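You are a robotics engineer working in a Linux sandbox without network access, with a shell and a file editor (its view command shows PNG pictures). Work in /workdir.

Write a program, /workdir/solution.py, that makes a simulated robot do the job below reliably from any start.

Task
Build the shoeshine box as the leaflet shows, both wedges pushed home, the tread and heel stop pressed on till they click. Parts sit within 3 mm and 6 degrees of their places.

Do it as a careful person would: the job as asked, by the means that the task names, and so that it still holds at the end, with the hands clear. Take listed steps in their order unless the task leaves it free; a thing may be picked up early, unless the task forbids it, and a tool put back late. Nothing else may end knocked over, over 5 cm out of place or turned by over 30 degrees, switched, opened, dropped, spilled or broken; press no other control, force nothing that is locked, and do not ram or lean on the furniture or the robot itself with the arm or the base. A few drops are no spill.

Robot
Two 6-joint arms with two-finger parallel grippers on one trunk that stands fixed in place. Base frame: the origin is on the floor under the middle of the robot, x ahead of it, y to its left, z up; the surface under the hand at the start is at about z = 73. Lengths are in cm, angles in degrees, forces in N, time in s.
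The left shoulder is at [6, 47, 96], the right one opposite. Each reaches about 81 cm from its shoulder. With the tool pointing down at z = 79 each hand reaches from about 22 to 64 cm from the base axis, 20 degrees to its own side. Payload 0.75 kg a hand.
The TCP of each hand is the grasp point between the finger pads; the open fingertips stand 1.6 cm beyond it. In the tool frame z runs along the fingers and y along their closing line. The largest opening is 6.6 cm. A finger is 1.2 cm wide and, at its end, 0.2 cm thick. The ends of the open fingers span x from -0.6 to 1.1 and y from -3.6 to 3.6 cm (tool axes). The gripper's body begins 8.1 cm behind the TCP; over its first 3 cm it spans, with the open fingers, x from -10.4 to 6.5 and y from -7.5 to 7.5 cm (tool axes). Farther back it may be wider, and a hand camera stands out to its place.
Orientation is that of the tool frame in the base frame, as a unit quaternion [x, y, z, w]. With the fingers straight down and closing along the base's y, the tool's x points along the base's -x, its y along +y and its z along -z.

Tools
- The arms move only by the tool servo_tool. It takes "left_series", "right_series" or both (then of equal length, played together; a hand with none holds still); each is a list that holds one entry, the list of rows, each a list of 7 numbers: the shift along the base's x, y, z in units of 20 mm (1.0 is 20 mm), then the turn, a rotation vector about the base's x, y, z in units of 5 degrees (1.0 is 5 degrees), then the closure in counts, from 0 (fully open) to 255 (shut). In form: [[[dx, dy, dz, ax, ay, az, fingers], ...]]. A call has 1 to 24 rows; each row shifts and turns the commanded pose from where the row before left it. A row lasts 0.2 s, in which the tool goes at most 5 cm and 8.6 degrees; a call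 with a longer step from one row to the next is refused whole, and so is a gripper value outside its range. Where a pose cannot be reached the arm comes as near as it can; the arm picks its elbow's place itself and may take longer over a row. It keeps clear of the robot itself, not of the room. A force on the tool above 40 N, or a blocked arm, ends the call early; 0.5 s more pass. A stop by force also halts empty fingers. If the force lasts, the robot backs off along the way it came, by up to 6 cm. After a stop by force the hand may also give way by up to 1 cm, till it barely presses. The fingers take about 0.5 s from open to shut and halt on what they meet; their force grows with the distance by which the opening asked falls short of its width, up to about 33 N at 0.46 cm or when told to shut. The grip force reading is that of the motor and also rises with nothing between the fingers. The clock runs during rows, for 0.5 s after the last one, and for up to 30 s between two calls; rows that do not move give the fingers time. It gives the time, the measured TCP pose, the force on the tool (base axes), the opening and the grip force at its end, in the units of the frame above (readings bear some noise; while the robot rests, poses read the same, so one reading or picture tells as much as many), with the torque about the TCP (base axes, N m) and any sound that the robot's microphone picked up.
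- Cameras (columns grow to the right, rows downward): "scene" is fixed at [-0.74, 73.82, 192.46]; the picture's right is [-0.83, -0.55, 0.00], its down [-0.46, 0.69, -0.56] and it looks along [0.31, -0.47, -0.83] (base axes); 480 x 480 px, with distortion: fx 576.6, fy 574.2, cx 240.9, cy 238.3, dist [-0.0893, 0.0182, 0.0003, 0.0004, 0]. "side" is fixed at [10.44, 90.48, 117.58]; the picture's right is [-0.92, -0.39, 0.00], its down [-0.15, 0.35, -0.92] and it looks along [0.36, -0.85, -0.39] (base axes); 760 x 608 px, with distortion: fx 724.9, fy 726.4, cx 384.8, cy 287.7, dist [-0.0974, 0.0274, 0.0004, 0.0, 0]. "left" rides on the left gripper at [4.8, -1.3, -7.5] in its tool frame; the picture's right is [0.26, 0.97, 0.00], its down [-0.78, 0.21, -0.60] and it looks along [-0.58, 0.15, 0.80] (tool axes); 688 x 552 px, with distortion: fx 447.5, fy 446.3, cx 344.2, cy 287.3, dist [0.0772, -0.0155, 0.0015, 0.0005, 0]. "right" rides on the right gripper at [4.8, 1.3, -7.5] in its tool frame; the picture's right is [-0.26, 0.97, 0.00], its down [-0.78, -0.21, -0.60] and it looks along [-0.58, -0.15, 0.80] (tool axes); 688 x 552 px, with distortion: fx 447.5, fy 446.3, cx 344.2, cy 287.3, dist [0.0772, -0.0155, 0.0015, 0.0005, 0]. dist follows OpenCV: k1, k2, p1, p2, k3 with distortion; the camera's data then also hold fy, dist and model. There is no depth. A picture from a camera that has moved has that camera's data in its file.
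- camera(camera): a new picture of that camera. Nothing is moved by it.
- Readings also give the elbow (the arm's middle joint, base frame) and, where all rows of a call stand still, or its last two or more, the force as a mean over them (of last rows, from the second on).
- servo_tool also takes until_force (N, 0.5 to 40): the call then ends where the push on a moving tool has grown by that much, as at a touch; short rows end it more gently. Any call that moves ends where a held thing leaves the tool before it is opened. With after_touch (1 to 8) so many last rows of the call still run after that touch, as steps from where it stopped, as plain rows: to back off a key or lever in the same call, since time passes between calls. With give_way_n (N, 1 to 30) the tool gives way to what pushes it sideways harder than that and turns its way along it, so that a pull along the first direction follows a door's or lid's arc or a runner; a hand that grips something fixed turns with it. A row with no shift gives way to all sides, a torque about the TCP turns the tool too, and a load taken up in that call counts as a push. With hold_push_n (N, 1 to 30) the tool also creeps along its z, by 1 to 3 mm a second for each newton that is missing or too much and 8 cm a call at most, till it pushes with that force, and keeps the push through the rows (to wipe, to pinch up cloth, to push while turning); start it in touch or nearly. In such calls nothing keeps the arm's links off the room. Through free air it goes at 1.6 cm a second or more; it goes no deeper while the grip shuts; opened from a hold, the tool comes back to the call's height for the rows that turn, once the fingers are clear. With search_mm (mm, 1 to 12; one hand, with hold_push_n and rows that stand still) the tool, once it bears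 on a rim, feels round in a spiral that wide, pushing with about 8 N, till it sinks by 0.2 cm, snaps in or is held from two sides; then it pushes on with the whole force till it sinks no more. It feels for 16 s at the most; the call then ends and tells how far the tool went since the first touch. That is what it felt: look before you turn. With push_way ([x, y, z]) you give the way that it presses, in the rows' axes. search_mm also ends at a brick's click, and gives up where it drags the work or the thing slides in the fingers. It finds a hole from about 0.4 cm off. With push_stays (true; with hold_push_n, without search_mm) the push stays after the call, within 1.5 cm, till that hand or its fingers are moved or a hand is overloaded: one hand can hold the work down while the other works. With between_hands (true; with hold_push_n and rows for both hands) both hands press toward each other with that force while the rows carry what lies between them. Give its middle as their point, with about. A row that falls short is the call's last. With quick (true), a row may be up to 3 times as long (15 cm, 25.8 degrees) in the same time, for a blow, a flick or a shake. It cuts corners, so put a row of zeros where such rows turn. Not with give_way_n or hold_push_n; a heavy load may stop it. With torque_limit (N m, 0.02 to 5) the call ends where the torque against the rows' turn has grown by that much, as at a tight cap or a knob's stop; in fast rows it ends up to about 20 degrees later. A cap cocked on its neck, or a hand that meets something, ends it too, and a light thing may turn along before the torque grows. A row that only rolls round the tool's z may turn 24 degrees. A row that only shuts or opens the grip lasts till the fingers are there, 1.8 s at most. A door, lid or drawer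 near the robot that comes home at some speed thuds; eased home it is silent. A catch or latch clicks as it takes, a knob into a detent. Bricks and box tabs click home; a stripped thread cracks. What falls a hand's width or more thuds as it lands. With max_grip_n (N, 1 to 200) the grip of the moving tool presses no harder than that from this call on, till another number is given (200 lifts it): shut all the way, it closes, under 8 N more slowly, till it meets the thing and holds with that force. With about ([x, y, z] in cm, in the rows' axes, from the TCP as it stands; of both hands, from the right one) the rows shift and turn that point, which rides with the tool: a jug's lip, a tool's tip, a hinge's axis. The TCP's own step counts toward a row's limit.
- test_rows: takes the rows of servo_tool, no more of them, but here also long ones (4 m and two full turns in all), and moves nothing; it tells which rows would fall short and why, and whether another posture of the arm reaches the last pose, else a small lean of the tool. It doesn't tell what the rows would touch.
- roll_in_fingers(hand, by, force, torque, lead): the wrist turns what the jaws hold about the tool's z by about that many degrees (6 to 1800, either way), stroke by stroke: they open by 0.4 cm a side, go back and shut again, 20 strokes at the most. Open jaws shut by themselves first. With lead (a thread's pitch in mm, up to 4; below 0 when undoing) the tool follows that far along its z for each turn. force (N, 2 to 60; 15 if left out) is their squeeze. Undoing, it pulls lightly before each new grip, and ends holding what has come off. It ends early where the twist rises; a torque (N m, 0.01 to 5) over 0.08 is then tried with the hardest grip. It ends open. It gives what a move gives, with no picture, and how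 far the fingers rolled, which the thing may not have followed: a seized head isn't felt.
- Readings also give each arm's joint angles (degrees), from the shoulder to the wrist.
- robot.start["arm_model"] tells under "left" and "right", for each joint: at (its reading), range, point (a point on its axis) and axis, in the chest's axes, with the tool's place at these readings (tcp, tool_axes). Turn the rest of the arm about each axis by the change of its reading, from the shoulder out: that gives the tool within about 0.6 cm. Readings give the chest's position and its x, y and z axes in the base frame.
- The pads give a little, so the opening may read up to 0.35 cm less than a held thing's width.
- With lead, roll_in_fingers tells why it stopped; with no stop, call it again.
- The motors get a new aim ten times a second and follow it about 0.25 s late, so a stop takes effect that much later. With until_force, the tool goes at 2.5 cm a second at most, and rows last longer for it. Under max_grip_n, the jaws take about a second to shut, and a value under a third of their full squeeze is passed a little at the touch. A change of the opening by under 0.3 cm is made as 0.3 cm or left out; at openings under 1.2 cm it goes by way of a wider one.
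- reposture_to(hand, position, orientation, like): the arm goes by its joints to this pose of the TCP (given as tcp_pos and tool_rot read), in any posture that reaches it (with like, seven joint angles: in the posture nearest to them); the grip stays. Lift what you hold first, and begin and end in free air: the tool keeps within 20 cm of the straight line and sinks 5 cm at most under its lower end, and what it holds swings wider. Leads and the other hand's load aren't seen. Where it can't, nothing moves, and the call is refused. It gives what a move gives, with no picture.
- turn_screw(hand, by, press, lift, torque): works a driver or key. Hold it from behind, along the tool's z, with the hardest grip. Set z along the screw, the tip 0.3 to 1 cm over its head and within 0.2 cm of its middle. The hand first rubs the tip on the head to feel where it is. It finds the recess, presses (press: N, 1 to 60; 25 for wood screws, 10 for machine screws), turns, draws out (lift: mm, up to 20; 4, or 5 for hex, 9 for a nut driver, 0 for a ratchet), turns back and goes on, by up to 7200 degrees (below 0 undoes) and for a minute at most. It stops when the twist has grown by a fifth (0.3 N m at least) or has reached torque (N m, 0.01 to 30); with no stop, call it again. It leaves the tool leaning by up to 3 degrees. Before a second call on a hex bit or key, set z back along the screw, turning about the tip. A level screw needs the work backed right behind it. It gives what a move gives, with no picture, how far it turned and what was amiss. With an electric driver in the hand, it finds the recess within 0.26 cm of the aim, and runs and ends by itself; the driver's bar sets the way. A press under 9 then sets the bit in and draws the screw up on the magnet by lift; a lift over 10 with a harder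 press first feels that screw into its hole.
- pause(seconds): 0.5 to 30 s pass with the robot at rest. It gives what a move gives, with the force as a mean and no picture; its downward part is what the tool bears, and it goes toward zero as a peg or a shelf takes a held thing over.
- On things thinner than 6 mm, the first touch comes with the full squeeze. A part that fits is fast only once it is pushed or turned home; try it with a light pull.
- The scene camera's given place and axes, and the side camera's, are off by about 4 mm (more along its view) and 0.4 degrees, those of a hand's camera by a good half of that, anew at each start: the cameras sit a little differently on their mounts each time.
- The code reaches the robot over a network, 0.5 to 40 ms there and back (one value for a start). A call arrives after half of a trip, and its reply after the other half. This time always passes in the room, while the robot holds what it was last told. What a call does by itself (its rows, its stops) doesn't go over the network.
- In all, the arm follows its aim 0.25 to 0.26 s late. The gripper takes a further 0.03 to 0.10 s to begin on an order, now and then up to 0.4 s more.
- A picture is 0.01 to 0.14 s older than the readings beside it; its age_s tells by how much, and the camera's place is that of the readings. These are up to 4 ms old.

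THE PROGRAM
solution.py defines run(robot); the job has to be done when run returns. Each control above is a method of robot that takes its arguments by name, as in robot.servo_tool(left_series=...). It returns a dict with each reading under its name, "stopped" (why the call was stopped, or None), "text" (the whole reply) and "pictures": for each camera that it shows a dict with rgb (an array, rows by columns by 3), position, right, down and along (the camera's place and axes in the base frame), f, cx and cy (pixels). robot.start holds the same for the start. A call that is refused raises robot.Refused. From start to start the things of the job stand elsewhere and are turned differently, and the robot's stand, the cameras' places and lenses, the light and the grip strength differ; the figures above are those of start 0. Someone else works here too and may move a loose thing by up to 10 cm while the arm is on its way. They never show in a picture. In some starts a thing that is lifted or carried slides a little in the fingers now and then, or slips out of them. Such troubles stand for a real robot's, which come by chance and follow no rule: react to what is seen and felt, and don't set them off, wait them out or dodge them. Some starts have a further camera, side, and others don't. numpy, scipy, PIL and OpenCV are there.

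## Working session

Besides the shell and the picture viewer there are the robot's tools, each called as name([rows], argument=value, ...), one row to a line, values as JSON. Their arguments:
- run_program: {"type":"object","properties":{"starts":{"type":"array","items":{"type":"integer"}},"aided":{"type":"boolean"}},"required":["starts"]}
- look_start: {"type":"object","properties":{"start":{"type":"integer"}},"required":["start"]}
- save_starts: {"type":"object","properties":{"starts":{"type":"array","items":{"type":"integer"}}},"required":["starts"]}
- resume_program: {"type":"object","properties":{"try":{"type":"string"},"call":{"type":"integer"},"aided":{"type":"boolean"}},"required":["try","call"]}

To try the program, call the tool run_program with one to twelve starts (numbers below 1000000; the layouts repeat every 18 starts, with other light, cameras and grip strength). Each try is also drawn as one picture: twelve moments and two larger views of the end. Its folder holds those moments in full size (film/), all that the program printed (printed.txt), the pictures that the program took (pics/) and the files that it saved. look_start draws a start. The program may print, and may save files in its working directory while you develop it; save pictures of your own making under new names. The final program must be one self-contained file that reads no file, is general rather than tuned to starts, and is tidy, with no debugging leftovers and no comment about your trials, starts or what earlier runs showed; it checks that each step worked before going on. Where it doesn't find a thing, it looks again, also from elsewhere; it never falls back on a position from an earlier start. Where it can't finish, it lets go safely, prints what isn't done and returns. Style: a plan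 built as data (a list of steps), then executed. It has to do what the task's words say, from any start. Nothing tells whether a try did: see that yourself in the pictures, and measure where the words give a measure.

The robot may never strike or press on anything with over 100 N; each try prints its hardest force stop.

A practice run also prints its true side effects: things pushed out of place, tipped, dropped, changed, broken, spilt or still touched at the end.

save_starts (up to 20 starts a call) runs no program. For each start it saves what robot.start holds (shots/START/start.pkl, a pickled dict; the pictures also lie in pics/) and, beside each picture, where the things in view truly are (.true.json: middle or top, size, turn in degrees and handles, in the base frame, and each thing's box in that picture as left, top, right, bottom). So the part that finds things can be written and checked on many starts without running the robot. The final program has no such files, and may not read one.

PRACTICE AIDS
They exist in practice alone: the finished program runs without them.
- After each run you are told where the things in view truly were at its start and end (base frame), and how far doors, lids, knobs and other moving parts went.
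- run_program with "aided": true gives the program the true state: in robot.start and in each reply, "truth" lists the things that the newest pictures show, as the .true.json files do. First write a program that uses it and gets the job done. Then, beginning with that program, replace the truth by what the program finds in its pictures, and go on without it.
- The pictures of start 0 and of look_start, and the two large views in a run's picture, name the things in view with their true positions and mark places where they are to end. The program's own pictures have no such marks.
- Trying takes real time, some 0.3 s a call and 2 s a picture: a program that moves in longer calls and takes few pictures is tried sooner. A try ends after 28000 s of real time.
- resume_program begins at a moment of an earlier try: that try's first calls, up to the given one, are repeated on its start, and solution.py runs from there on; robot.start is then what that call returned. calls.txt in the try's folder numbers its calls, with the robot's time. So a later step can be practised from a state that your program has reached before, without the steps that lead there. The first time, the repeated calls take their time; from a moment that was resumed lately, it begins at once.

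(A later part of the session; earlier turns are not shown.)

View /tmp/a.png

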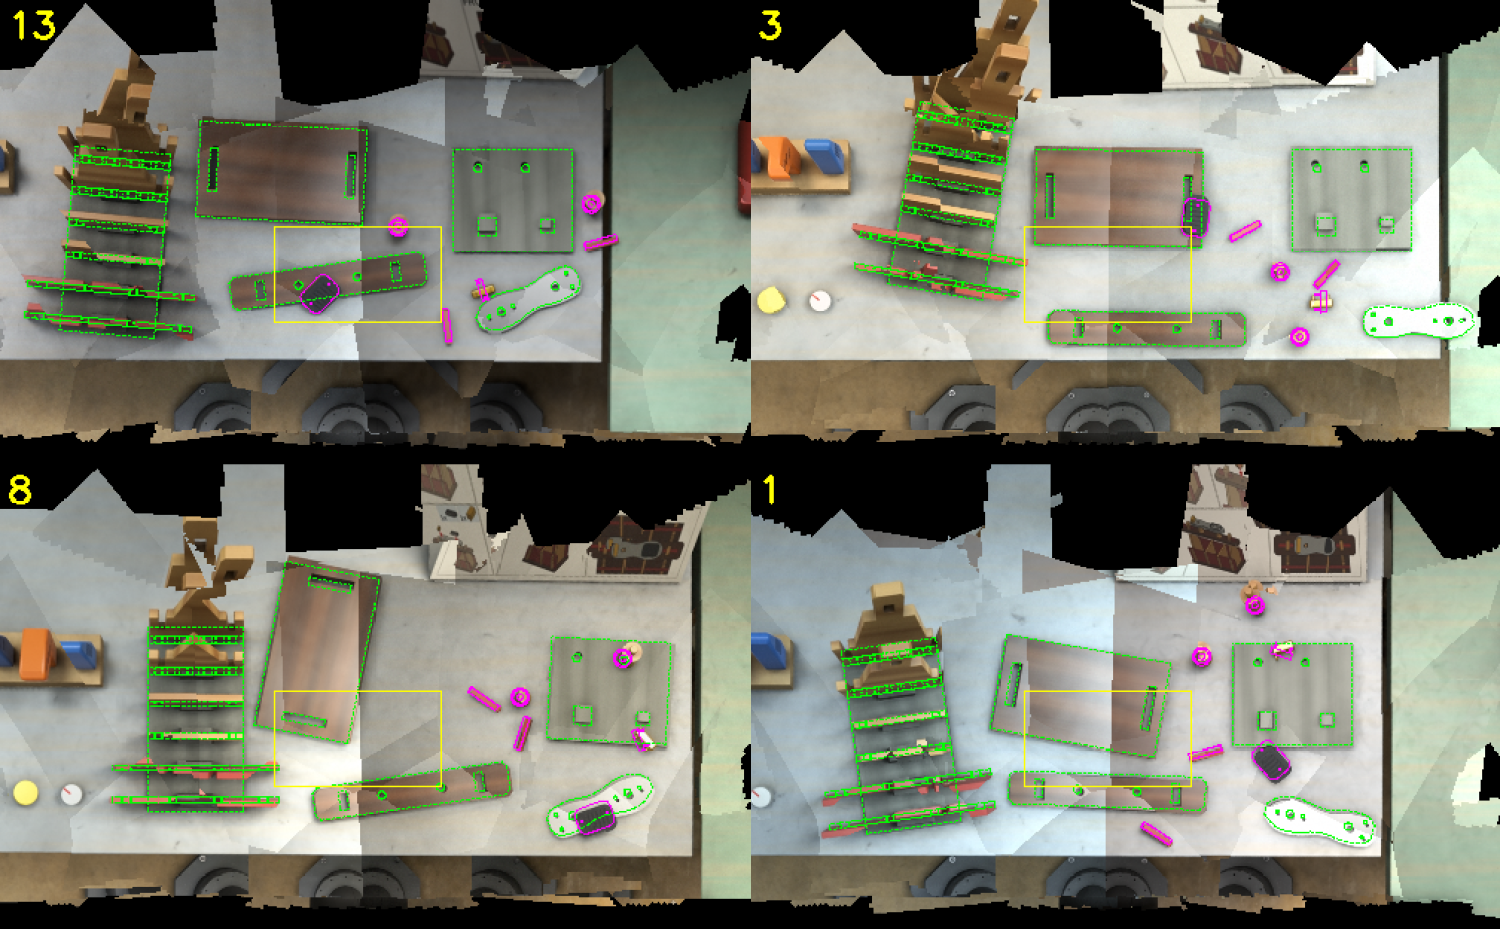

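```bash
cd /workdir; python - <<'E'
import re
p='src/25_finding.py'; s=open(p).read()
s=s.replace('''    if colour == "black":
        table = np.percentile(light[::4, ::4], 70)
        return band(saturation, -1, 0.15, 0.05) * band(light - table, -2.2, -0.55, 0.15)
''','''    if colour in SHADES:
        return band(saturation, -1, 0.15, 0.05) * band(light - np.percentile(light[::4, ::4], 70), *SHADES[colour], 0.15)
''')
s=s.replace('''"brass": (66, 95, 0.3, 9)}
''','''"brass": (66, 95, 0.3, 9)}
SHADES = {"black": (-2.2, -0.55), "bare": (-0.55, 9)}


def cells_of(points):
    return np.round((points[..., :2] - MAP_CORNER[:2]) / CELL).astype(np.int32)
''')
s=s.replace('''cv2.convexHull(np.round((other.skin - MAP_CORNER)[:, :2] / CELL).astype(np.int32))''','''cv2.convexHull(cells_of(other.skin))''')
i=s.index('class Clutter:')
s=s[:i]+'''def table_plan(things, usable=None):
    """A function that tells how far points lie, seen from above, from the things and from what is not usable."""
    free = np.ones(MAP_SIZE[1::-1], np.uint8) if usable is None else usable.copy()
    for thing in things:
        cv2.fillConvexPoly(free, cv2.convexHull(cells_of(thing.skin)), 0)
    gaps = (cv2.distanceTransform(free, cv2.DIST_L2, 5) - cv2.distanceTransform(1 - free, cv2.DIST_L2, 5)) * CELL

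    def gap(points):
        cells = cells_of(points).clip(0, np.subtract(MAP_SIZE[:2], 1))
        return gaps[cells[..., 1], cells[..., 0]]

    return gap


class Surroundings:
    """Which part of the table top is there for the work, and the room taken by whatever else stands about."""

    CORNER, SIZE = np.array([0, -90, TABLE]), (110, 180, 50)

    def __init__(self, views, pairs, things, white):
        kit = np.vstack([thing.skin for thing in things])
        bare, nearest = Atlas(views, "bare", white).level(0), cells_of(kit)[:, 0].min()
        right, left = cells_of(np.array([(0, -25), (0, 30)]))[:, 1]
        edge = np.flatnonzero(np.r_[0, np.percentile(bare[right:left, :nearest], 65, axis=0)] < 0.5)[-1]
        end = np.flatnonzero(np.r_[0, np.percentile(bare[:right, edge + 8:edge + 80], 65, axis=1)] < 0.5)[-1]
        self.edge = MAP_CORNER[0] + edge * CELL
        rim = cv2.convexHull(cells_of(np.vstack([kit, kit * Y + self.edge * X])))
        self.top = cv2.fillConvexPoly(np.zeros(MAP_SIZE[1::-1], np.uint8), rim, 1)
        inside = table_plan([], self.top)
        self.top = cv2.dilate(self.top, np.ones((9, 9)))
        self.top[:end + 1] = self.top[:, :edge] = 0

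        points, miss, sine = meetings(np.array([view.pose for view in views]), pairs)
        points = points[(np.abs(miss) < 0.003) & (sine > 0.12) & (points[:, 2] > TABLE + 1) & (points[:, 0] > 22)]
        points = points[cKDTree(points).query_ball_point(points, 0.5, return_length=True) > 2]
        points = points[(np.min([thing.distance(points) for thing in things], 0) > 1.5) & (inside(points) < 5)]
        grid = np.stack(np.meshgrid(*map(np.arange, self.SIZE[:2]), indexing="ij"), -1)
        height = np.minimum(0.9 * (-inside(grid + self.CORNER[:2]) - 7), 12)
        height[:19] = -1
        cells = np.round(points - self.CORNER).astype(int)
        cells = cells[((cells >= 0) & (cells < self.SIZE)).all(1)]
        np.maximum.at(height, (cells[:, 0], cells[:, 1]), cells[:, 2])
        self.field = (distance_transform_edt(np.arange(self.SIZE[2]) > height[..., None]) - 1.5).astype(np.float32)

    def distance(self, points):
        cells = np.round(points - self.CORNER).astype(int).clip(0, np.subtract(self.SIZE, 1))
        return self.field[cells[..., 0], cells[..., 1], cells[..., 2]]
'''
open(p,'w').write(s)
for p in ('src/40_planning.py','src/50_workshop.py'):
    s=open(p).read(); s=s.replace('clutter','surroundings').replace('Clutter','Surroundings'); open(p,'w').write(s)
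E
cat > /tmp/t2.py <<'E'
exec(open('/workdir/dev/lab.py').read())
ims=[]
for s in eval(sys.argv[1]):
    V,T,cal,pairs=survey_of(s,1); D=[Thing(KINDS[k],p) for k,p in pickle.load(open(f'/tmp/det{s}.pkl','rb'))]
    S=Surroundings(V,pairs,D,whites(V)); pickle.dump((S.edge,S.top,S.field),open(f'/tmp/sur{s}.pkl','wb'))
    im=cv2.imread(f'/tmp/map{s}.png'); xs=np.arange(90,12,-1/4); ys=np.arange(60,-66,-1/4)
    G=np.stack([*np.meshgrid(xs,ys,indexing='ij'),np.full((len(xs),len(ys)),73.5)],-1)
    for m,c in ((table_plan([],S.top)(G)>0,(255,255,0)),(S.distance(G)<0,(0,0,255)),(S.distance(G+14*Z)<0,(255,0,0))):
        cv2.drawContours(im,cv2.findContours(m.astype(np.uint8),cv2.RETR_LIST,cv2.CHAIN_APPROX_NONE)[0],-1,c,1)
    print(s,round(S.edge,1),end='; '); ims.append(im)
sheet(ims,3,1)
E
python /tmp/t2.py "range(9,18)" & sleep 1; sed 's#sheet(ims,3,1)#sheet(ims,3,1,"/tmp/b.png")#' /tmp/t2.py > /tmp/t3.py; python /tmp/t3.py "range(9)"; wait
```

```text
9 19.7; 10 24.5; 11 19.7; 12 19.4; 13 29.6; 14 17.3; 15 19.7; 16 19.4; 17 19.4; 0 19.4; 1 24.5; 2 19.7; 3 29.6; 4 19.1; 5 24.2; 6 19.4; 7 19.7; 8 24.5; 
```

View /tmp/a.png

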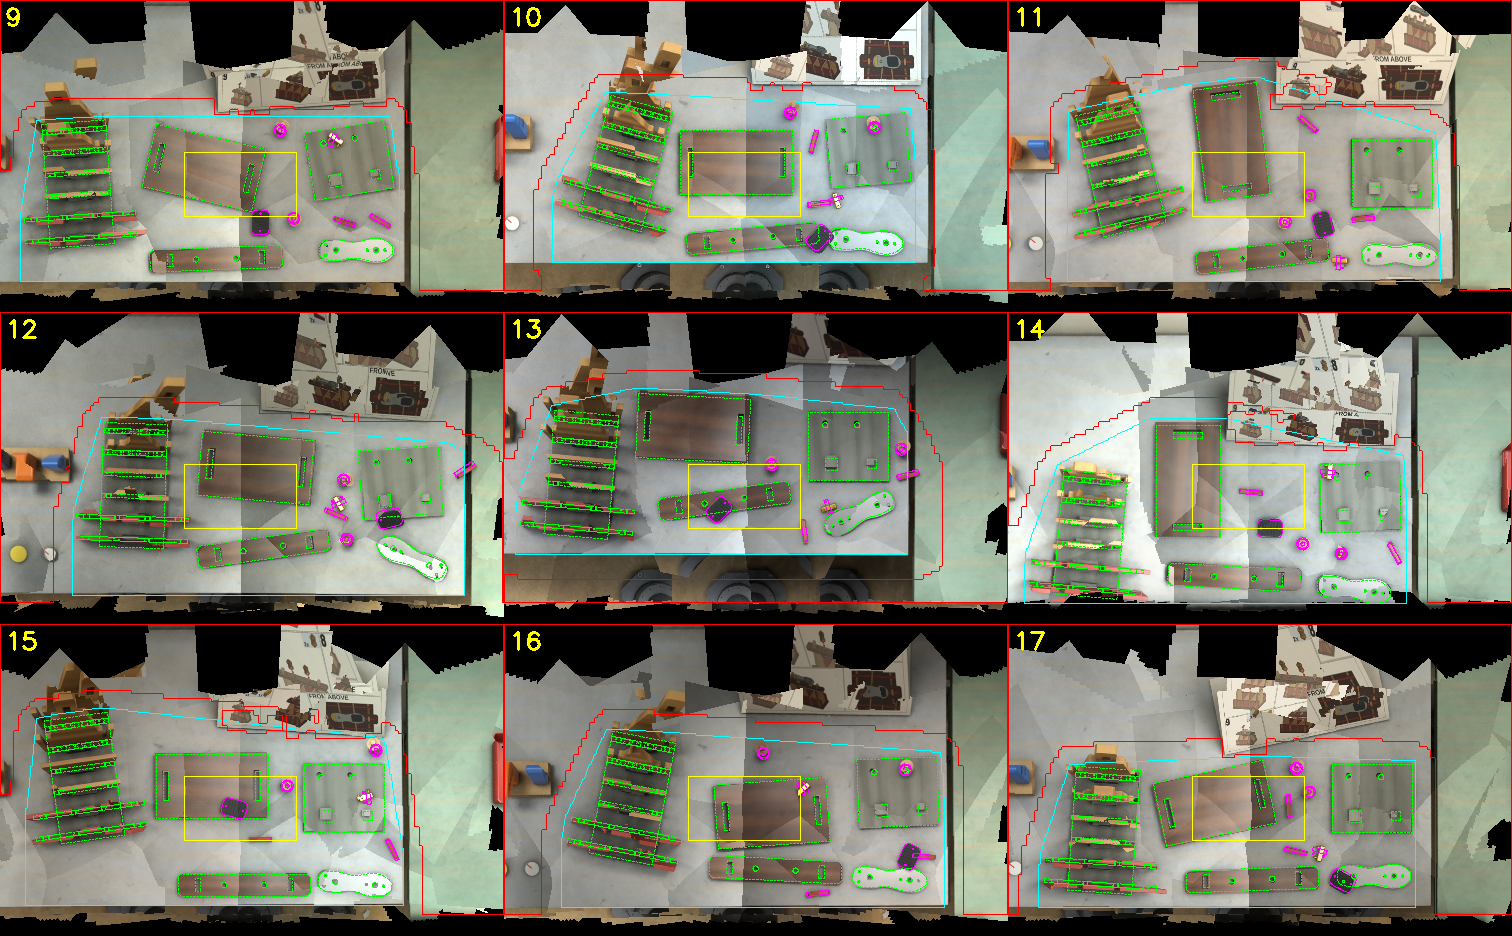

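```bash
cd /workdir; cat > src/55_making_room.py <<'E'


# ---------------------------------------------------------------- moving loose parts about

EASY_ENOUGH = 16


def transfer_costs(shop, arm, kind, pose, shifts, things, choices=None):
    """For each grasp, the cost of holding a part in a pose, and the twin of that pose in which it is least."""
    poses = pose @ kind.twins
    costs = hold_costs(shop.scene, arm, choices or GRASPS[kind], poses, shifts, things)
    return costs.min(0), poses[costs.argmin(0)]


@dataclass
class Transfer:
    """A way to move a part: the poses in which the grasp takes it and gives it."""
    cost: float = np.inf
    arm: Arm = None
    grasp: Grasp = None
    start: np.ndarray = None
    end: np.ndarray = None


def best_transfer(shop, part, pose, shifts, around=None):
    """The cheapest way to bring a part to a pose, with these things around."""
    kind, best = part.kind, Transfer()
    around = shop.scene.but(part) if around is None else around
    legs = ((part.pose, [LIFT * Z], around + [part]), (pose, shifts, around + [Thing(kind, pose)]))
    for arm in shop.arms:
        rough = sum(transfer_costs(shop, arm, kind, p, s, None)[0] for p, s, _ in legs) + [g.cost for g in GRASPS[kind]]
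        choices = [GRASPS[kind][k] for k in np.argsort(rough)[:2400 // len(kind.twins)] if rough[k] < best.cost]
        if choices:
            (taking, starts), (giving, ends) = (transfer_costs(shop, arm, kind, *leg, choices) for leg in legs)
            costs = taking + giving + [grasp.cost for grasp in choices]
            g = costs.argmin()
            if costs[g] < best.cost:
                best = Transfer(costs[g], arm, choices[g], starts[g], ends[g])
    return best


def pick_up(shop, part, transfer, pose):
    """Takes a part, and names its pose so that the transfer ends with it in this pose."""
    part.pose = transfer.start
    note(" grasp", transfer.arm.side, part.kind.name, transfer.cost, transfer.grasp.width, (transfer.start @ transfer.grasp.pose)[:3, 2], (transfer.end @ transfer.grasp.pose)[:3, 2], transfer.arm.solve(transfer.end @ transfer.grasp.pose))
    shop.take(transfer.arm, part, transfer.grasp)
    twin = inverse(transfer.end) @ pose
    part.pose, transfer.arm.grasp = part.pose @ twin, transfer.arm.grasp @ twin


def gap_between(things, others):
    skin = np.vstack([thing.skin for thing in things])
    return min((other.distance(skin).min() for other in others), default=np.inf)


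def free_places(shop, part):
    """Poses in which a part can lie safely and out of the way, and a cost for how cramped each is."""
    kind, random, count = part.kind, np.random.default_rng(0), 20000
    others, surroundings = shop.scene.but(part) + shop.reserved, shop.scene.surroundings
    rests = [kind.resting(rest) for rest in kind.rests[:2 if kind in (HEEL, PILLAR) else 1]]
    yaws = np.where(np.arange(count) % 2, random.uniform(0, 360, count), 90 * random.integers(0, 4, count))
    poses = at(*random.uniform((23, -50), (62, 45), (count, 2)).T, 0, yaws) @ random.choice(rests, count)
    points = carry(poses, kind.skin[::len(kind.skin) // 30 + 1])
    gap = table_plan(others)(points).min(1)
    kept = np.flatnonzero((gap > 1.2) & (table_plan([], surroundings.top)(points).min(1) > 0.3))[:900]
    kept = kept[surroundings.distance(points[kept]).min(1) > 1]
    poses = poses[kept]
    cost = 1.5 * np.maximum(3 - gap[kept], 0) + 3 * (kind is TREAD) + 5 * (kind is PILLAR) * (poses[:, 2, 2] < 0.5)
    for tray, yaw in itertools.product(shop.scene.of(TRAY) if kind is TREAD else (), (0, 20, 70, 90, 110, 160)):
        stand = Thing(kind, tray.pose @ at(-4.5, -4, 2.4, yaw))
        if gap_between([stand], [other for other in others if other is not tray]) > 1:
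            poses, cost = np.vstack([poses, stand.pose[None]]), np.r_[cost, 0]
    return poses, cost


def rough_costs(shop, kind, places, leg):
    """For each place, about what it costs to move a part between there and the pose of a leg."""
    totals = [np.full(len(places), np.inf)]
    for arm in shop.arms:
        costs = transfer_costs(shop, arm, kind, *leg)[0] + [grasp.cost for grasp in GRASPS[kind]]
        kept = [g for g in np.argsort(costs)[:30] if np.isfinite(costs[g])]
        for twin in kind.twins[::len(kind.twins) // 8 + 1] if kept and len(places) else ():
            held = hold_costs(shop.scene, arm, [GRASPS[kind][g] for g in kept], places @ twin, [])
            totals.append((held + costs[kept]).min(1))
    return np.min(totals, 0)


def best_stop(shop, part, pose, shifts, then):
    """The best place to put a part down, such that it can be brought from there to a pose with things then around.

    Returns the whole cost, the transfer to that place, and the place.
    """
    kind, (places, cramped) = part.kind, free_places(shop, part)
    rough = (cramped + rough_costs(shop, kind, places, (part.pose, [LIFT * Z], shop.scene.things))
             + np.minimum(rough_costs(shop, kind, places, (pose, shifts, then)), 40))
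    best = (np.inf, None, None)
    for _ in range(min(len(places), 24)):
        k = rough.argmin()
        if not rough[k] < best[0] - 1:
            break
        first = best_transfer(shop, part, places[k], [3 * Z])
        if first.arm:
            second = best_transfer(shop, Thing(kind, places[k]), pose, shifts, then)
            best = min(best, (cramped[k] + first.cost + min(second.cost, 40), first, places[k]), key=lambda b: b[0])
        rough += 3 * (np.abs(places - places[k])[:, :3].max((1, 2)) < 1.2)
        rough[k] = np.inf
    return best


def best_rake(shop, part):
    """The best straight push by the fingertips that brings a part into the open: cost, arm, pose, opening, shift."""
    others, best = shop.scene.but(part), (np.inf,)
    long = part.kind.reach > 5
    across = part.pose[:3, 1] if abs(part.pose[2, 1]) < 0.7 else part.pose[:3, 2]
    ways = [unit(across * (s, s, 0)) for s in (1, -1)] if long else turn(Z, np.arange(0, 360, 30)) @ X
    opening, skin, firm = (6.0 if long else 1.6), part.skin, table_plan([], shop.scene.surroundings.top)
    for way, far in itertools.product(ways, (3, 5, 8)):
        moved = [Thing(part.kind, shifted(part.pose, way * far * k / 3)) for k in (1, 2, 3)]
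        if gap_between(moved, others) < min(0.5, gap_between([part], others) - 0.1) or firm(moved[-1].middle) < 2:
            continue
        after = min(transfer_costs(shop, arm, part.kind, moved[-1].pose, [LIFT * Z], others + moved[-1:])[0].min()
                    for arm in shop.arms)
        if not after < best[0]:
            continue
        back, side = ((skin - part.middle) @ way).min(), np.cross(Z, way)
        starts = np.array([pointing(turn(side, lean) @ -Z, sign * side, part.middle + way * (back - 1.9), skin[:, 2].min() + 0.3)
                           for lean in range(-45, 46, 15) for sign in (1, -1)])
        ends = shifted(starts, way * (far + 1.3))
        for arm in shop.arms:
            q = arm.solve(np.stack([backed(starts), starts, ends, backed(ends)]))
            costs = strain(q).max(0) + after + far / 4 + 2 * (1 + starts[:, 2, 2])
            for k in np.argsort(costs):
                if costs[k] < best[0] and min(shop.scene.room(arm, q[:2, k], opening, others + [part]).min(),
                                              shop.scene.room(arm, q[2:, k], opening, others).min()) > 0.2:
                    best = (costs[k], arm, starts[k], opening, way * far)
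    return best


def rake(shop, part, arm, start, opening, shift):
    note(" rake", part.kind.name, arm.side, shift)
    shop.rig.grip(arm, opening)
    shop.travel(arm, backed(start))
    shop.rig.settle(arm, start, within=(0.3, 0.3, 0.12), step=0.7)
    shop.rig.slide(arm, shifted(start, shift + 1.3 * unit(shift)), 0.3)
    shop.rig.slide(arm, shifted(start, shift + 0.5 * unit(shift)), 0.4)
    shop.rig.slide(arm, backed(arm.tool), 0.8)
    part.pose = shifted(part.pose, shift)


def lying_on(shop, thing):
    return [other for other in shop.loose() if other is not thing and other.middle[2] > thing.middle[2] + 0.2
            and gap_between([other], [thing]) < 0.3]


def bring_within_reach(shop, part, pose, shifts, then=None, waiting=()):
    """Uncovers a part and moves it about till one grasp can bring it to a pose. Returns that transfer.

    Given the things that will stand around then, this is done ahead of time, and the part leaves its place.
    """
    if part in waiting:
        raise Trouble(f"the {part.kind.name} is hemmed in")
    for other in lying_on(shop, part):
        move_aside(shop, other, (*waiting, part))
    slack = 1.5
    for _ in range(6):
        shop.inspect(part, slack)
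        around, slack = then or shop.scene.but(part), 1.5
        direct = Transfer() if then else best_transfer(shop, part, pose, shifts)
        if direct.cost < EASY_ENOUGH:
            return direct
        cost, transfer, place = best_stop(shop, part, pose, shifts, around)
        note(" direct", direct.cost, "stop", cost, place is not None and place[:3, 3])
        if direct.cost < cost + 4:
            return direct
        if transfer:
            pick_up(shop, part, transfer, place)
            shop.set_down(transfer.arm, place)
            if then:
                return shop.inspect(part, 3)
            slack = 3
            continue
        cost, *push = best_rake(shop, part)
        near = [other for other in shop.loose(*SMALL_KINDS, FOOTREST, BRIDGE) if other is not part and other not in waiting]
        near.sort(key=lambda other: gap_between([other], [part]) + other.kind.reach / 5)
        if push:
            rake(shop, part, *push)
            slack = 5
        elif near and gap_between(near[:1], [part]) < 7:
            move_aside(shop, near[0], (*waiting, part))
        else:
            break
    raise Trouble(f"no grasp takes the {part.kind.name} where it has to go")
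E
cat > src/60_assembly.py <<'E'


# ---------------------------------------------------------------- the box and its joints

SEATS = {
    FLOOR: [at()],
    END: [at(-11.5, 0, 1.7, 90), at(11.5, 0, 1.7, 90)],
    SIDE: [at(0, -6.2, 1.7), at(0, 6.2, 1.7)],
    DIVIDER: [at(-3.8, 0, 1.7, 90), at(3.8, 0, 1.7, 90)],
    BRIDGE: [at(0, 0, 15.1)],
    WEDGE: [at(11.3, 0, 16.5, 180), at(-11.3, 0, 16.5)],
    PILLAR: [at(5, 0, 16.5), at(-5, 0, 16.5)],
    FOOTREST: [at(0, 0, 20.1)],
    TREAD: [at(5, 0, 21.3)],
    HEEL: [at(-7.6, 0, 21.3, 90)],
}


@dataclass
class Joint:
    """How a kind of part goes in: onto which kind, touching it where, and along which way of its own.

    Counted back along that way from the seat, it hovers at clear, meets its mate at entry and is let go at rest.
    """
    onto: Kind
    touches: list
    clear: float
    entry: float
    rest: float = 0.0
    way: np.ndarray = field(default_factory=lambda: -Z)


JOINTS = {
    END: Joint(FLOOR, [(3.5, 0, 0), (-3.5, 0, 0)], 3.2, 1.2),
    SIDE: Joint(END, [(11.5, 0, 3.5), (-11.5, 0, 3.5)], 8.8, 3.4),
    DIVIDER: Joint(SIDE, [(6.2, 0, 3.5), (-6.2, 0, 3.5)], 9.0, 3.5),
    BRIDGE: Joint(END, [(11.5, 0, 4.0), (-11.5, 0, 4.0)], 6.3, 4.3),
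    WEDGE: Joint(END, [(0.5, 0, 0.5)], 5.4, 3.6, 0.8, X),
    PILLAR: Joint(BRIDGE, [(0, 0, 0)], 3.0, 1.0),
    FOOTREST: Joint(PILLAR, [(5, 0, 0.5), (-5, 0, 0.5)], 3.0, 1.0),
    TREAD: Joint(FOOTREST, [(2.2, 0, 0), (-2.2, 0, 0)], 2.8, 0.8),
    HEEL: Joint(FOOTREST, [(1.3, 0, 0), (-1.3, 0, 0)], 2.8, 0.8),
}


def mates(shop, kind, seat):
    """For each touch of a part in this seat, the part of the box that it touches there."""
    built = [thing for thing in shop.box if thing.kind is JOINTS[kind].onto]
    return [min(built, key=lambda thing: np.linalg.norm(thing.seat[:3, 3] - point))
            for point in carry(seat, JOINTS[kind].touches)]


def target(shop, kind, seat):
    """The pose in which a part fits its mates as they truly stand."""
    touches, met = carry(seat, JOINTS[kind].touches), mates(shop, kind, seat)
    frames = [mate.pose @ inverse(mate.seat) for mate in met]
    points = np.array([carry(pose, point) for pose, point in zip(frames, touches)])
    yaw = heading(frames[0])
    if met[0] is not met[-1]:
        is_now, should = (np.degrees(np.arctan2(*(p[0] - p[1])[1::-1])) for p in (points, touches))
        yaw = is_now - should
    return frame(place=points.mean(0)) @ at(yaw=yaw) @ frame(place=-touches.mean(0)) @ seat


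def drawn_back(kind, pose, far):
    """A part's pose so far before its seat. One that slides in sideways is kept a little above its bed."""
    way = JOINTS[kind].way
    return pose @ frame(place=-far * way + (1 + way[2]) * np.clip(0.1 * (far - 1), 0, 0.25) * Z)


def approach(kind, pose):
    """Where a part that belongs in a pose is let go, and the shifts from there that it passes on the way."""
    joint = JOINTS[kind]
    rest, *before = (drawn_back(kind, pose, far) for far in (joint.rest, joint.entry, joint.clear))
    return rest, [stop[:3, 3] - rest[:3, 3] for stop in before]


def seated(shop, seat):
    return next((thing for thing in shop.box if thing.seat is seat), None)


# ---------------------------------------------------------------- getting the floor to where both hands can work

def foreseen(shop, part):
    """Where a loose part will go, its shifts on the way, and the things that will stand around by then."""
    kind, earlier = part.kind, list(SEATS)[:list(SEATS).index(part.kind)]
    free = [shop.site @ seat for seat in SEATS[kind] if not seated(shop, seat)]
    alike = sorted(shop.loose(kind), key=lambda thing: -thing.middle[1])
    pose = sorted(free, key=lambda pose: -pose[1, 3])[min(alike.index(part), len(free) - 1)]
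    built = [Thing(other, shop.site @ seat) for other in earlier for seat in SEATS[other]]
    return *approach(kind, pose), built + [thing for thing in shop.scene.but(part) if thing.kind not in earlier]


def move_aside(shop, part, waiting=()):
    note("move aside", part.kind.name, part.middle)
    bring_within_reach(shop, part, *foreseen(shop, part), waiting)


def drags(start, site):
    """Ways to slide the floor to a site, as equally many poses each: turning early, late, and either way round."""
    steps, ways = np.linspace(0, 1, 13), []
    swing = wrapped(heading(site) - heading(start), 180)
    for angle, early in itertools.product((swing, swing - 180 * np.sign(swing))[:1 + (abs(swing) > 70)], (0.5, 0.1, 0.9)):
        turned, moved = (np.interp(steps, (0, 0.5, 1), (0, share, 1)) for share in (early, 1 - early))
        ways.append(at(*(start[:2, 3] + moved[:, None] * (site - start)[:2, 3]).T, TABLE, heading(start) + turned * angle))
    return np.array(ways)


def choose_site(shop):
    """Picks the place for the box, and the way there, for easy reach and with few parts in the way."""
    floor, surroundings = shop.needed(FLOOR)[0], shop.scene.surroundings
    fixed = table_plan(shop.scene.of(RACK, TRAY, SIDE, DIVIDER, END), surroundings.top | 1)
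    loose = [(part.skin[::len(part.kind.skin) // 24 + 1], part.kind is BRIDGE) for part in shop.loose(*SMALL_KINDS, BRIDGE, FOOTREST)]
    rim, options = FLOOR.skin[FLOOR.skin[:, 2] > 1][::4], []
    grid = itertools.product(np.arange(max(39, surroundings.edge + 17), 52), np.arange(-6, 10, 1.5), (84, 92, 100))
    for site in [at(x, y, TABLE, yaw) for x, y, yaw in grid] + [at(*floor.pose[:2, 3], TABLE, heading(floor.pose) % 180)]:
        x, y, yaw = *site[:2, 3], heading(site)
        ways = drags(floor.pose, site)
        points = carry(ways, rim)
        tight = np.minimum(fixed(points), surroundings.distance(points) + 0.5).min(2)
        costs = (((x - 38) / 2.7) ** 2 + ((y - 2.5) / 2.7) ** 2 + ((yaw - 92) / 8) ** 2 + 0.1 * np.arange(len(ways))
                 + 40 * np.maximum(np.minimum(tight[:, 0] - 0.3, 1.0) - tight.min(1), 0) + 8 * np.maximum(2.5 - tight[:, -1], 0))
        for skin, long in loose:
            gaps = (np.abs(carry(inverse(ways), skin)[..., :2]) - FLOOR.half[:2]).max(-1).min(-1)
            costs = costs + (4 if long else 1.5) * ((gaps[:, 1:].min(1) < 0.8) | (gaps[:, -1] < 2.7))
        options.append((costs.min() + min(sum(apart(floor.pose, ways[0, -1])), 3), site, ways[costs.argmin()]))
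    cost, shop.site, way = min(options, key=lambda option: option[0])
    shop.reserved = [Thing(FLOOR, pose) for pose in way]
    note("site", cost, shop.site[:2, 3], heading(shop.site), "from", floor.pose[:2, 3], heading(floor.pose), "to", heading(way[-1]))


def in_the_way(shop):
    """The next loose part that has to be moved before the floor goes to its site, if any."""
    floor, swept = shop.needed(FLOOR)[0], table_plan(shop.reserved[1:])
    for part in shop.loose(*SMALL_KINDS) + shop.loose(FOOTREST, BRIDGE):
        gap = swept(part.skin).min()
        if gap < min(0.7, table_plan([floor])(part.skin).min() - 0.2) or gap < 0.1:
            return part
        if gap < 12 and part not in shop.cleared:
            shop.cleared.append(part)
            then = foreseen(shop, part)[2]
            now, later = (min(transfer_costs(shop, arm, part.kind, part.pose, [LIFT * Z], things)[0].min() for arm in shop.arms)
                          for things in (shop.scene.things, then + [part]))
            if later > now + 5:
                return part
    return None


def drag(shop, floor, way):
    """Slides the floor along a way, as far as one hand can that holds it by the strip beyond a slot."""
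    best = (np.inf,)
    for arm, count in itertools.product(shop.arms, (13, 9, 5)):
        costs = hold_costs(shop.scene, arm, STRIP_GRASPS, way[:count:2], [], shop.scene.but(floor)).max(0)
        costs += 1.5 * (13 - count) + 1e3 * np.isinf(hold_costs(shop.scene, arm, STRIP_GRASPS, way[:1], [], shop.scene.things)[0])
        best = min(best, (costs.min(), arm, STRIP_GRASPS[costs.argmin()], way[:count]), key=lambda option: option[0])
    if not best[0] < 1e3:
        raise Trouble("no hand can drag the floor")
    cost, arm, grasp, way = best
    note(" drag", arm.side, cost, len(way), (floor.pose @ grasp.pose)[:3, 2:].T.ravel())
    shop.reach_for(arm, floor, grasp)
    tools = np.vstack([between(a, b, 0.6, 2) for a, b in zip(way, way[1:])]) @ inverse(way[0]) @ arm.tool
    shop.rig.follow(arm, arm.solve(tools), dwell=2)
    shop.let_go(arm)
    floor.pose = at(*floor.pose[:2, 3], TABLE, heading(floor.pose))


def lay_floor(shop):
    """Clears a site and drags the floor there."""
    floor = shop.needed(FLOOR)[0]
    shop.inspect(floor)
    choose_site(shop)
    for _ in range(12):
        part, goal = in_the_way(shop), shop.reserved[-1].pose
        far, turned = apart(floor.pose, goal)
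        if part:
            move_aside(shop, part)
        elif far > 1.5 or turned > 4:
            way = np.array([thing.pose for thing in shop.reserved])
            drag(shop, floor, way)
            shop.inspect(floor, 7)
            note(" floor at", floor.pose[:3, 3], heading(floor.pose))
            shop.reserved = [Thing(FLOOR, pose) for pose in drags(floor.pose, goal)[0]]
        else:
            shop.site = floor.pose = at(*floor.pose[:2, 3], TABLE, heading(floor.pose) % 180)
            shop.reserved, floor.seat = [], SEATS[FLOOR][0]
            return
    raise Trouble("the floor does not get to its site")


# ---------------------------------------------------------------- putting parts into their seats

DITHER = np.array([(0, 0), (0, 0), (1, 0), (-1, 0), (0, 1), (0, -1), (1, 1), (-1, -1), (1, -1), (-1, 1)]) * 0.1


def measure_box(shop, views, own=(), groups=(), shift=0.25):
    """Measures the box as a whole, and then some of its parts each on its own."""
    whole = Group([thing for thing in shop.box if not any(thing in group.things for group in groups)],
                  lying(shift, 3 * shift, 0.05, 0.1))
    shop.measure(views, [whole, *groups])
    if whole.support < 0.35:
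        raise Trouble("the box is not where it was")
    singles = [Group([thing], lying(0.06, 0.4, 0.04, 0.3)) for thing in own]
    shop.measure(views, singles + [Group(g.things, g.spread / 3) for g in groups], 4)


class Insertion:
    """Guides the part that an arm holds into its seat, while the other hand watches."""

    def __init__(self, shop, arm, seat):
        self.shop, self.rig, self.arm, self.seat, self.part = shop, shop.rig, arm, seat, arm.held
        self.kind, self.joint, self.eye = arm.held.kind, JOINTS[arm.held.kind], shop.rig.other(arm)
        self.mates, self.aside = list(dict.fromkeys(mates(shop, self.kind, seat))), np.zeros(3)

    @property
    def goal(self):
        return target(self.shop, self.kind, self.seat)

    @property
    def tip(self):
        return carry(self.part.pose, np.mean(self.joint.touches, 0))

    @property
    def left(self):
        """How far the part still is from its seat."""
        return (carry(self.goal, np.mean(self.joint.touches, 0)) - self.tip) @ self.goal[:3, :3] @ self.joint.way

    @property
    def off(self):
        """How far the part's touches lie beside their way."""
        there = carry(drawn_back(self.kind, self.goal, self.left), self.joint.touches)
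        return (carry(self.part.pose, self.joint.touches) - there) @ self.goal[:3, :3]

    def tool_at(self, far):
        return drawn_back(self.kind, self.goal, far) @ frame(place=self.aside) @ inverse(self.arm.grasp)

    def watch(self, views, count, shift):
        self.shop.check_grip(self.arm)
        mouth = carry(drawn_back(self.kind, self.goal, self.joint.entry), np.mean(self.joint.touches, 0))
        views = self.shop.look(self.eye, [self.part, *self.mates], mouth, count, [*views, self.shop.picture(self.arm)])
        held = self.shop.in_hand(self.arm, shift, 12 * shift)
        measure_box(self.shop, views, self.mates, [held], shift)
        note("  seen", self.left, self.off.ravel())
        return views

    def enter(self):
        """Feels for the mouth of the joint, with a new look after each miss."""
        arm, joint, views = self.arm, self.joint, []
        self.shop.travel(arm, self.tool_at(joint.clear))
        views = self.watch([], 2, 0.22)
        self.rig.settle(arm, self.tool_at(joint.clear), self.tip, (0.15, 0.15, 0.3))
        for attempt, aside in enumerate(DITHER):
            self.aside = np.r_[aside, 0] if joint.way[2] else np.r_[0, aside]
            self.rig.settle(arm, self.tool_at(joint.entry + 0.4), self.tip, (0.08, 0.08, 0.2), 0.8)
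            self.watch(([] if attempt else views) + [self.shop.picture(self.eye)], min(attempt, 1), 0.08 + 0.04 * bool(attempt))
            if np.abs(self.off - self.aside).max() > 0.06:
                self.rig.settle(arm, self.tool_at(joint.entry + 0.4), self.tip, (0.05, 0.05, 0.2))
            note("  mouth", self.left, self.off.ravel())
            self.rig.slide(arm, self.tool_at(joint.entry - 0.55), 0.2)
            note("  pecked", self.left, self.off.ravel(), self.rig.reply[arm.side + "_wrist_force"])
            if self.left < joint.entry - 0.33:
                return
        raise Trouble(f"the {self.kind.name} does not go in")

    def push_in(self):
        stalls = 0
        while self.left > self.joint.rest + 0.06 and stalls < 2:
            before = self.left
            self.rig.slide(self.arm, self.tool_at(max(before - 0.9, self.joint.rest - 0.25 - 0.2 * stalls)), 0.3)
            note("  pushed", self.left, self.off.ravel(), self.rig.reply[self.arm.side + "_wrist_force"], self.rig.heard[-1:])
            stalls += self.left > before - 0.1

    def run(self):
        try:
            self.enter()
            self.push_in()
        except Trouble:
            self.rig.slide(self.arm, self.tool_at(self.joint.clear), 0.8)
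            raise
        self.rig.slide(self.arm, self.arm.tool)
        self.part.seat = self.seat
        self.shop.let_go(self.arm)


def misfit(shop, part, count=2):
    """Looks at a part in the box, and returns for each of its touches how far that is from its place."""
    joint, views = JOINTS[part.kind], []
    for arm in shop.arms:
        views.append(shop.picture(arm))
    eye = max(shop.arms, key=lambda arm: np.linalg.norm(arm.tool[:3, 3] - part.middle))
    views = shop.look(eye, [part], part.middle, count, views)
    measure_box(shop, views, groups=[Group([part], spread(part.pose, 0.12 + 0.15 * np.abs(joint.way), np.full(3, 8 / max(part.kind.reach, 4))))])
    goal = target(shop, part.kind, part.seat)
    off = (carry(part.pose, joint.touches) - carry(goal, joint.touches)) @ goal[:3, :3]
    note(" MISFIT", part.kind.name, off.ravel(), spin_of(goal[:3, :3].T @ part.pose[:3, :3]))
    return off


def mount(shop, kind, seat):
    """Takes a loose part of this kind and puts it into its seat."""
    arm = next((arm for arm in shop.arms if arm.held and arm.held.kind is kind), None)
    if arm is None:
        pose, shifts = approach(kind, target(shop, kind, seat))
        part = min(shop.needed(kind), key=lambda thing: min(best_transfer(shop, thing, pose, shifts).cost, 50)
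                   + 0.05 * np.linalg.norm(thing.middle - pose[:3, 3]))
        transfer = bring_within_reach(shop, part, pose, shifts)
        pick_up(shop, part, transfer, pose)
        arm = transfer.arm
    part = arm.held
    Insertion(shop, arm, seat).run()
    misfit(shop, part)
E
python - <<'E'
p='/workdir/src/50_workshop.py'; s=open(p).read()
s=s.replace('''PART_KINDS = (BRIDGE, FOOTREST, SIDE, DIVIDER, END, WEDGE, PILLAR, HEEL, TREAD)''','''SMALL_KINDS = (WEDGE, PILLAR, HEEL, TREAD)
PART_KINDS = (BRIDGE, FOOTREST, SIDE, DIVIDER, END, *SMALL_KINDS)''')
s=s.replace('''self.lens, self.white, self.site, self.reserved = {}, None, None, []''','''self.lens, self.white, self.site, self.reserved, self.cleared = {}, None, None, [], []''')
s=s.replace('''    def go(self, arm''','''    def needed(self, kind):
        if not self.loose(kind):
            raise Trouble(f"the {kind.name} is not found")
        return self.loose(kind)

    def go(self, arm''')
open(p,'w').write(s)
E
cat > /tmp/dry.py <<'E'
exec(open('/workdir/dev/lab.py').read())
class Dry(Workshop):
    def __init__(s,k):
        s.scene=Scene(); cal={h:Linkage(h) for h in SIDES}; s.arms=[Arm(h,cal) for h in SIDES]
        s.site,s.reserved,s.cleared=None,[],[]
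        s.scene.things=[Thing(KINDS[n],p) for n,p in pickle.load(open(f'/tmp/det{k}.pkl','rb'))]
        S=s.scene.surroundings=object.__new__(Surroundings); S.edge,S.top,S.field=pickle.load(open(f'/tmp/sur{k}.pkl','rb'))
        for a in s.arms: a.q=PARK.copy(); a.opening=6.6
        s.rig=types.SimpleNamespace(follow=s.follow,grip=lambda *a:0,settle=lambda *a,**k:0,slide=lambda *a,**k:0)
    def follow(s,arm,path,dwell=0):
        assert np.isfinite(path).all(); arm.q=path[-1]; arm.held.pose=arm.tool@arm.grasp
    def inspect(s,*a): pass
    def travel(s,*a): pass
    def reach_for(s,arm,t,g): arm.q=arm.solve(t.pose@g.pose); arm.held=t; arm.grasp=inverse(g.pose)
    take=reach_for
    def let_go(s,arm): arm.held=None
    def set_down(s,arm,pose): arm.held.pose=pose; arm.held=None
OUT=[]
def note(*w):
    if w[0]==' grasp': OUT.append('%s:%s %.0f'%(w[1][0].upper(),w[2][:4],w[3]))
    elif w[0]=='site': OUT.append('site %.0f %s %.0f'%(w[1],w[2],w[3]))
    elif w[0]==' drag': OUT.append('drag %s %.0f/%d'%(w[1][0],w[2],w[3]))
    elif w[0]==' rake': OUT.append('RAKE '+w[1][:4])
    elif w[0]==' direct': OUT.append('(%.0f|%.0f)'%(w[1],w[3]))
for k in eval(sys.argv[1]):
    shop=Dry(k); OUT.clear(); t0=time.process_time()
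    try:
        lay_floor(shop); OUT.append('||')
        for kind in list(SEATS)[1:]:
            for seat in SEATS[kind]:
                pose,shifts=approach(kind,target(shop,kind,seat))
                part=min(shop.needed(kind), key=lambda thing: min(best_transfer(shop, thing, pose, shifts).cost, 50)+ 0.05 * np.linalg.norm(thing.middle - pose[:3, 3]))
                tr=bring_within_reach(shop,part,pose,shifts); pick_up(shop,part,tr,pose); tr.arm.held=None; part.pose=target(shop,kind,seat); part.seat=seat
    except Trouble as e: OUT.append('FAIL '+str(e))
    print(k,'t%.0f'%(time.process_time()-t0),', '.join(OUT),flush=True)
E
timeout 560 python /tmp/dry.py "range(0,4)" > /tmp/d0.txt 2>&1 & timeout 560 python /tmp/dry.py "range(14,18)" > /tmp/d1.txt 2>&1; wait; cat /tmp/d0.txt /tmp/d1.txt
```

```text
0 t143 site 10 [40.  3.] 92, (inf|13), R:wedg 4, (inf|2), R:pill 1, (inf|2), R:pill 0, (inf|17), R:trea 12, drag l 0/13, ||, L:end  3, L:end  0, L:side 1, L:side 1, L:divi 2, L:divi 2, (inf|inf), (inf|inf), (inf|1), R:pill 0, (inf|inf), (inf|1), R:pill 0, (inf|inf), (inf|1), R:pill 0, (inf|inf), (inf|1), R:pill 0, (inf|inf), (inf|1), R:pill 0, (inf|inf), (inf|1), R:pill 0, FAIL no grasp takes the wedge where it has to go
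1 t33 site 10 [41.5  1.5] 92, (inf|12), R:brid 4, drag l 0/13, ||, L:end  4, L:end  0, L:side 1, L:side 0, L:divi 2, L:divi 2, R:brid 6, (inf|10), R:wedg 6, L:wedg 4, R:wedg 4, R:pill 1, R:pill 2, R:foot 7, R:trea 15, (inf|6), R:heel 1, R:heel 5
2 t47 site 12 [40.  -1.5] 100, (inf|10), R:wedg 4, (inf|12), R:heel 8, (inf|9), R:brid 4, drag r 9/9, drag r 1/13, ||, L:end  4, L:end  0, L:side 1, L:side 0, (inf|3), L:divi 0, R:divi 3, L:divi 2, R:brid 2, L:wedg 4, R:wedg 3, R:pill 1, R:pill 0, (inf|15), R:trea 12, R:foot 4, R:trea 4, R:heel 5
3 t59 site 23 [46.6 -3. ] 92, (inf|5), R:trea 1, (inf|9), R:brid 4, drag r 1/13, ||, (inf|1), L:end  1, R:end  0, L:end  2, (inf|5), L:side 0, R:side 5, L:side 1, (inf|2), L:divi 0, R:divi 2, L:divi 3, (inf|0), R:pill 0, R:brid 3, (inf|8), R:wedg 4, L:wedg 4, R:wedg 3, R:pill 1, R:pill 0, R:foot 3, R:trea 5, R:heel 12
14 t66 site 8 [39.   4.5] 84, (inf|12), L:wedg 8, (inf|5), R:trea 0, (inf|inf), RAKE brid, (inf|inf), (inf|9), L:wedg 5, (inf|inf), (inf|2), R:pill 0, (inf|inf), RAKE brid, (inf|inf), RAKE brid, (inf|inf), RAKE brid, FAIL no grasp takes the bridge where it has to go
15 t109 site 8 [39.  3.] 92, (inf|8), L:wedg 4, (inf|2), R:pill 0, (inf|6), R:trea 1, drag l 0/13, ||, L:end  2, L:end  0, L:side 0, L:side 0, L:divi 2, L:divi 2, (inf|inf), (inf|inf), (inf|1), R:pill 0, (inf|inf), (inf|1), R:pill 0, (inf|inf), (inf|1), R:pill 0, (inf|inf), (inf|1), R:pill 0, (inf|inf), (inf|1), R:pill 0, (inf|inf), (inf|1), R:pill 0, FAIL no grasp takes the footrest where it has to go
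16 t44 site 9 [42.  0.] 100, (inf|7), R:heel 2, (inf|9), R:brid 4, drag r 0/13, ||, L:end  6, L:end  0, L:side 1, L:side 0, L:divi 6, L:divi 2, R:brid 5, (inf|13), R:wedg 9, L:wedg 4, (inf|inf), RAKE wedg, (inf|13), R:wedg 9, R:wedg 4, R:pill 1, R:pill 8, (inf|14), R:trea 9, R:foot 3, R:trea 5, R:heel 5
17 t63 site 7 [40.  3.] 92, (inf|43), R:wedg 3, (inf|12), L:wedg 6, drag l 0/13, ||, L:end  3, L:end  0, L:side 1, L:side 2, L:divi 2, L:divi 2, (inf|inf), (inf|9), L:wedg 4, (inf|inf), (inf|5), R:heel 0, (inf|inf), (inf|15), R:trea 10, (inf|inf), (inf|5), R:heel 0, (inf|inf), (inf|5), R:heel 0, (inf|inf), (inf|5), R:heel 0, FAIL no grasp takes the bridge where it has to go
```

```bash
cd /workdir; cat > /tmp/s3.py <<'E'
exec(open('/tmp/dry.py').read().split('for k in eval')[0])
for k in (2,3):
    shop=Dry(k); print(k)
    for kind,si in ((END,0),(SIDE,0),(DIVIDER,0)):
        earlier=list(SEATS)[:list(SEATS).index(kind)]
        for x in (41,44,47):
            row=[]
            for y in (-3,0,3,6):
                for yaw in (82,90,100):
                    site=at(x,y,73,yaw); built=[Thing(o,site@s) for o in earlier for s in SEATS[o]]
                    rest=[t for t in shop.scene.things if t.kind not in earlier and t.kind in (RACK,SIDE,DIVIDER,END,TRAY)]
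                    c=[best_transfer(shop,p,*approach(kind,site@SEATS[kind][si]),built+[t for t in rest if t is not p]).cost for p in shop.loose(kind)]
                    row.append('%3.0f'%min(c))
                row.append('|')
            print(kind.name[:4],x,*row)
E
time python /tmp/s3.py
```

```text
2
end  41   6   5   5 |   4   4   4 |   2   2   2 |   1   1   1 |
end  44   9   8   7 |   6   5   5 |   4   4   4 |   2   2   2 |
end  47 inf inf  11 |   9   7   7 |   6   5   5 |   3   4   4 |
side 41   7   3   2 |   3   2   1 |   2   1   1 |   1   0   0 |
side 44 inf inf   4 | inf   4   2 |   3   2   1 |   2   1   1 |
side 47 inf inf inf | inf inf   4 | inf   5   2 |   5   2   1 |
divi 41   3   6 inf |   2   3   5 |   2   2   2 |   2   2   2 |
divi 44   5 inf inf |   2   3 inf |   2   2   3 |   2   2   2 |
divi 47   7 inf inf |   3   6 inf |   2   3   5 |   2   2   2 |
3
end  41   8   7   7 |   4   3   3 |   2   2   2 |   1   1   1 |
end  44 inf  12  10 |   8   7   6 |   3   3   3 |   2   2   2 |
end  47 inf inf inf | inf  11   9 |   8   6   6 |   3   3   3 |
side 41   7   3   2 |   3   2   1 |   2   1   1 |   1   0   0 |
side 44 inf inf   4 | inf   4   2 |   3   2   1 |   2   1   1 |
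side 47 inf inf inf | inf inf   4 | inf   5   2 |   5   2   1 |
divi 41   3   6 inf |   2   3   5 |   2   2   2 |   2   2   2 |
divi 44   5 inf inf |   2   3 inf |   2   2   3 |   2   2   2 |
divi 47   7 inf inf |   3   6 inf |   2   3   5 |   2   2   2 |
real	1m2.469s
user	1m1.017s
sys	0m1.408s
```

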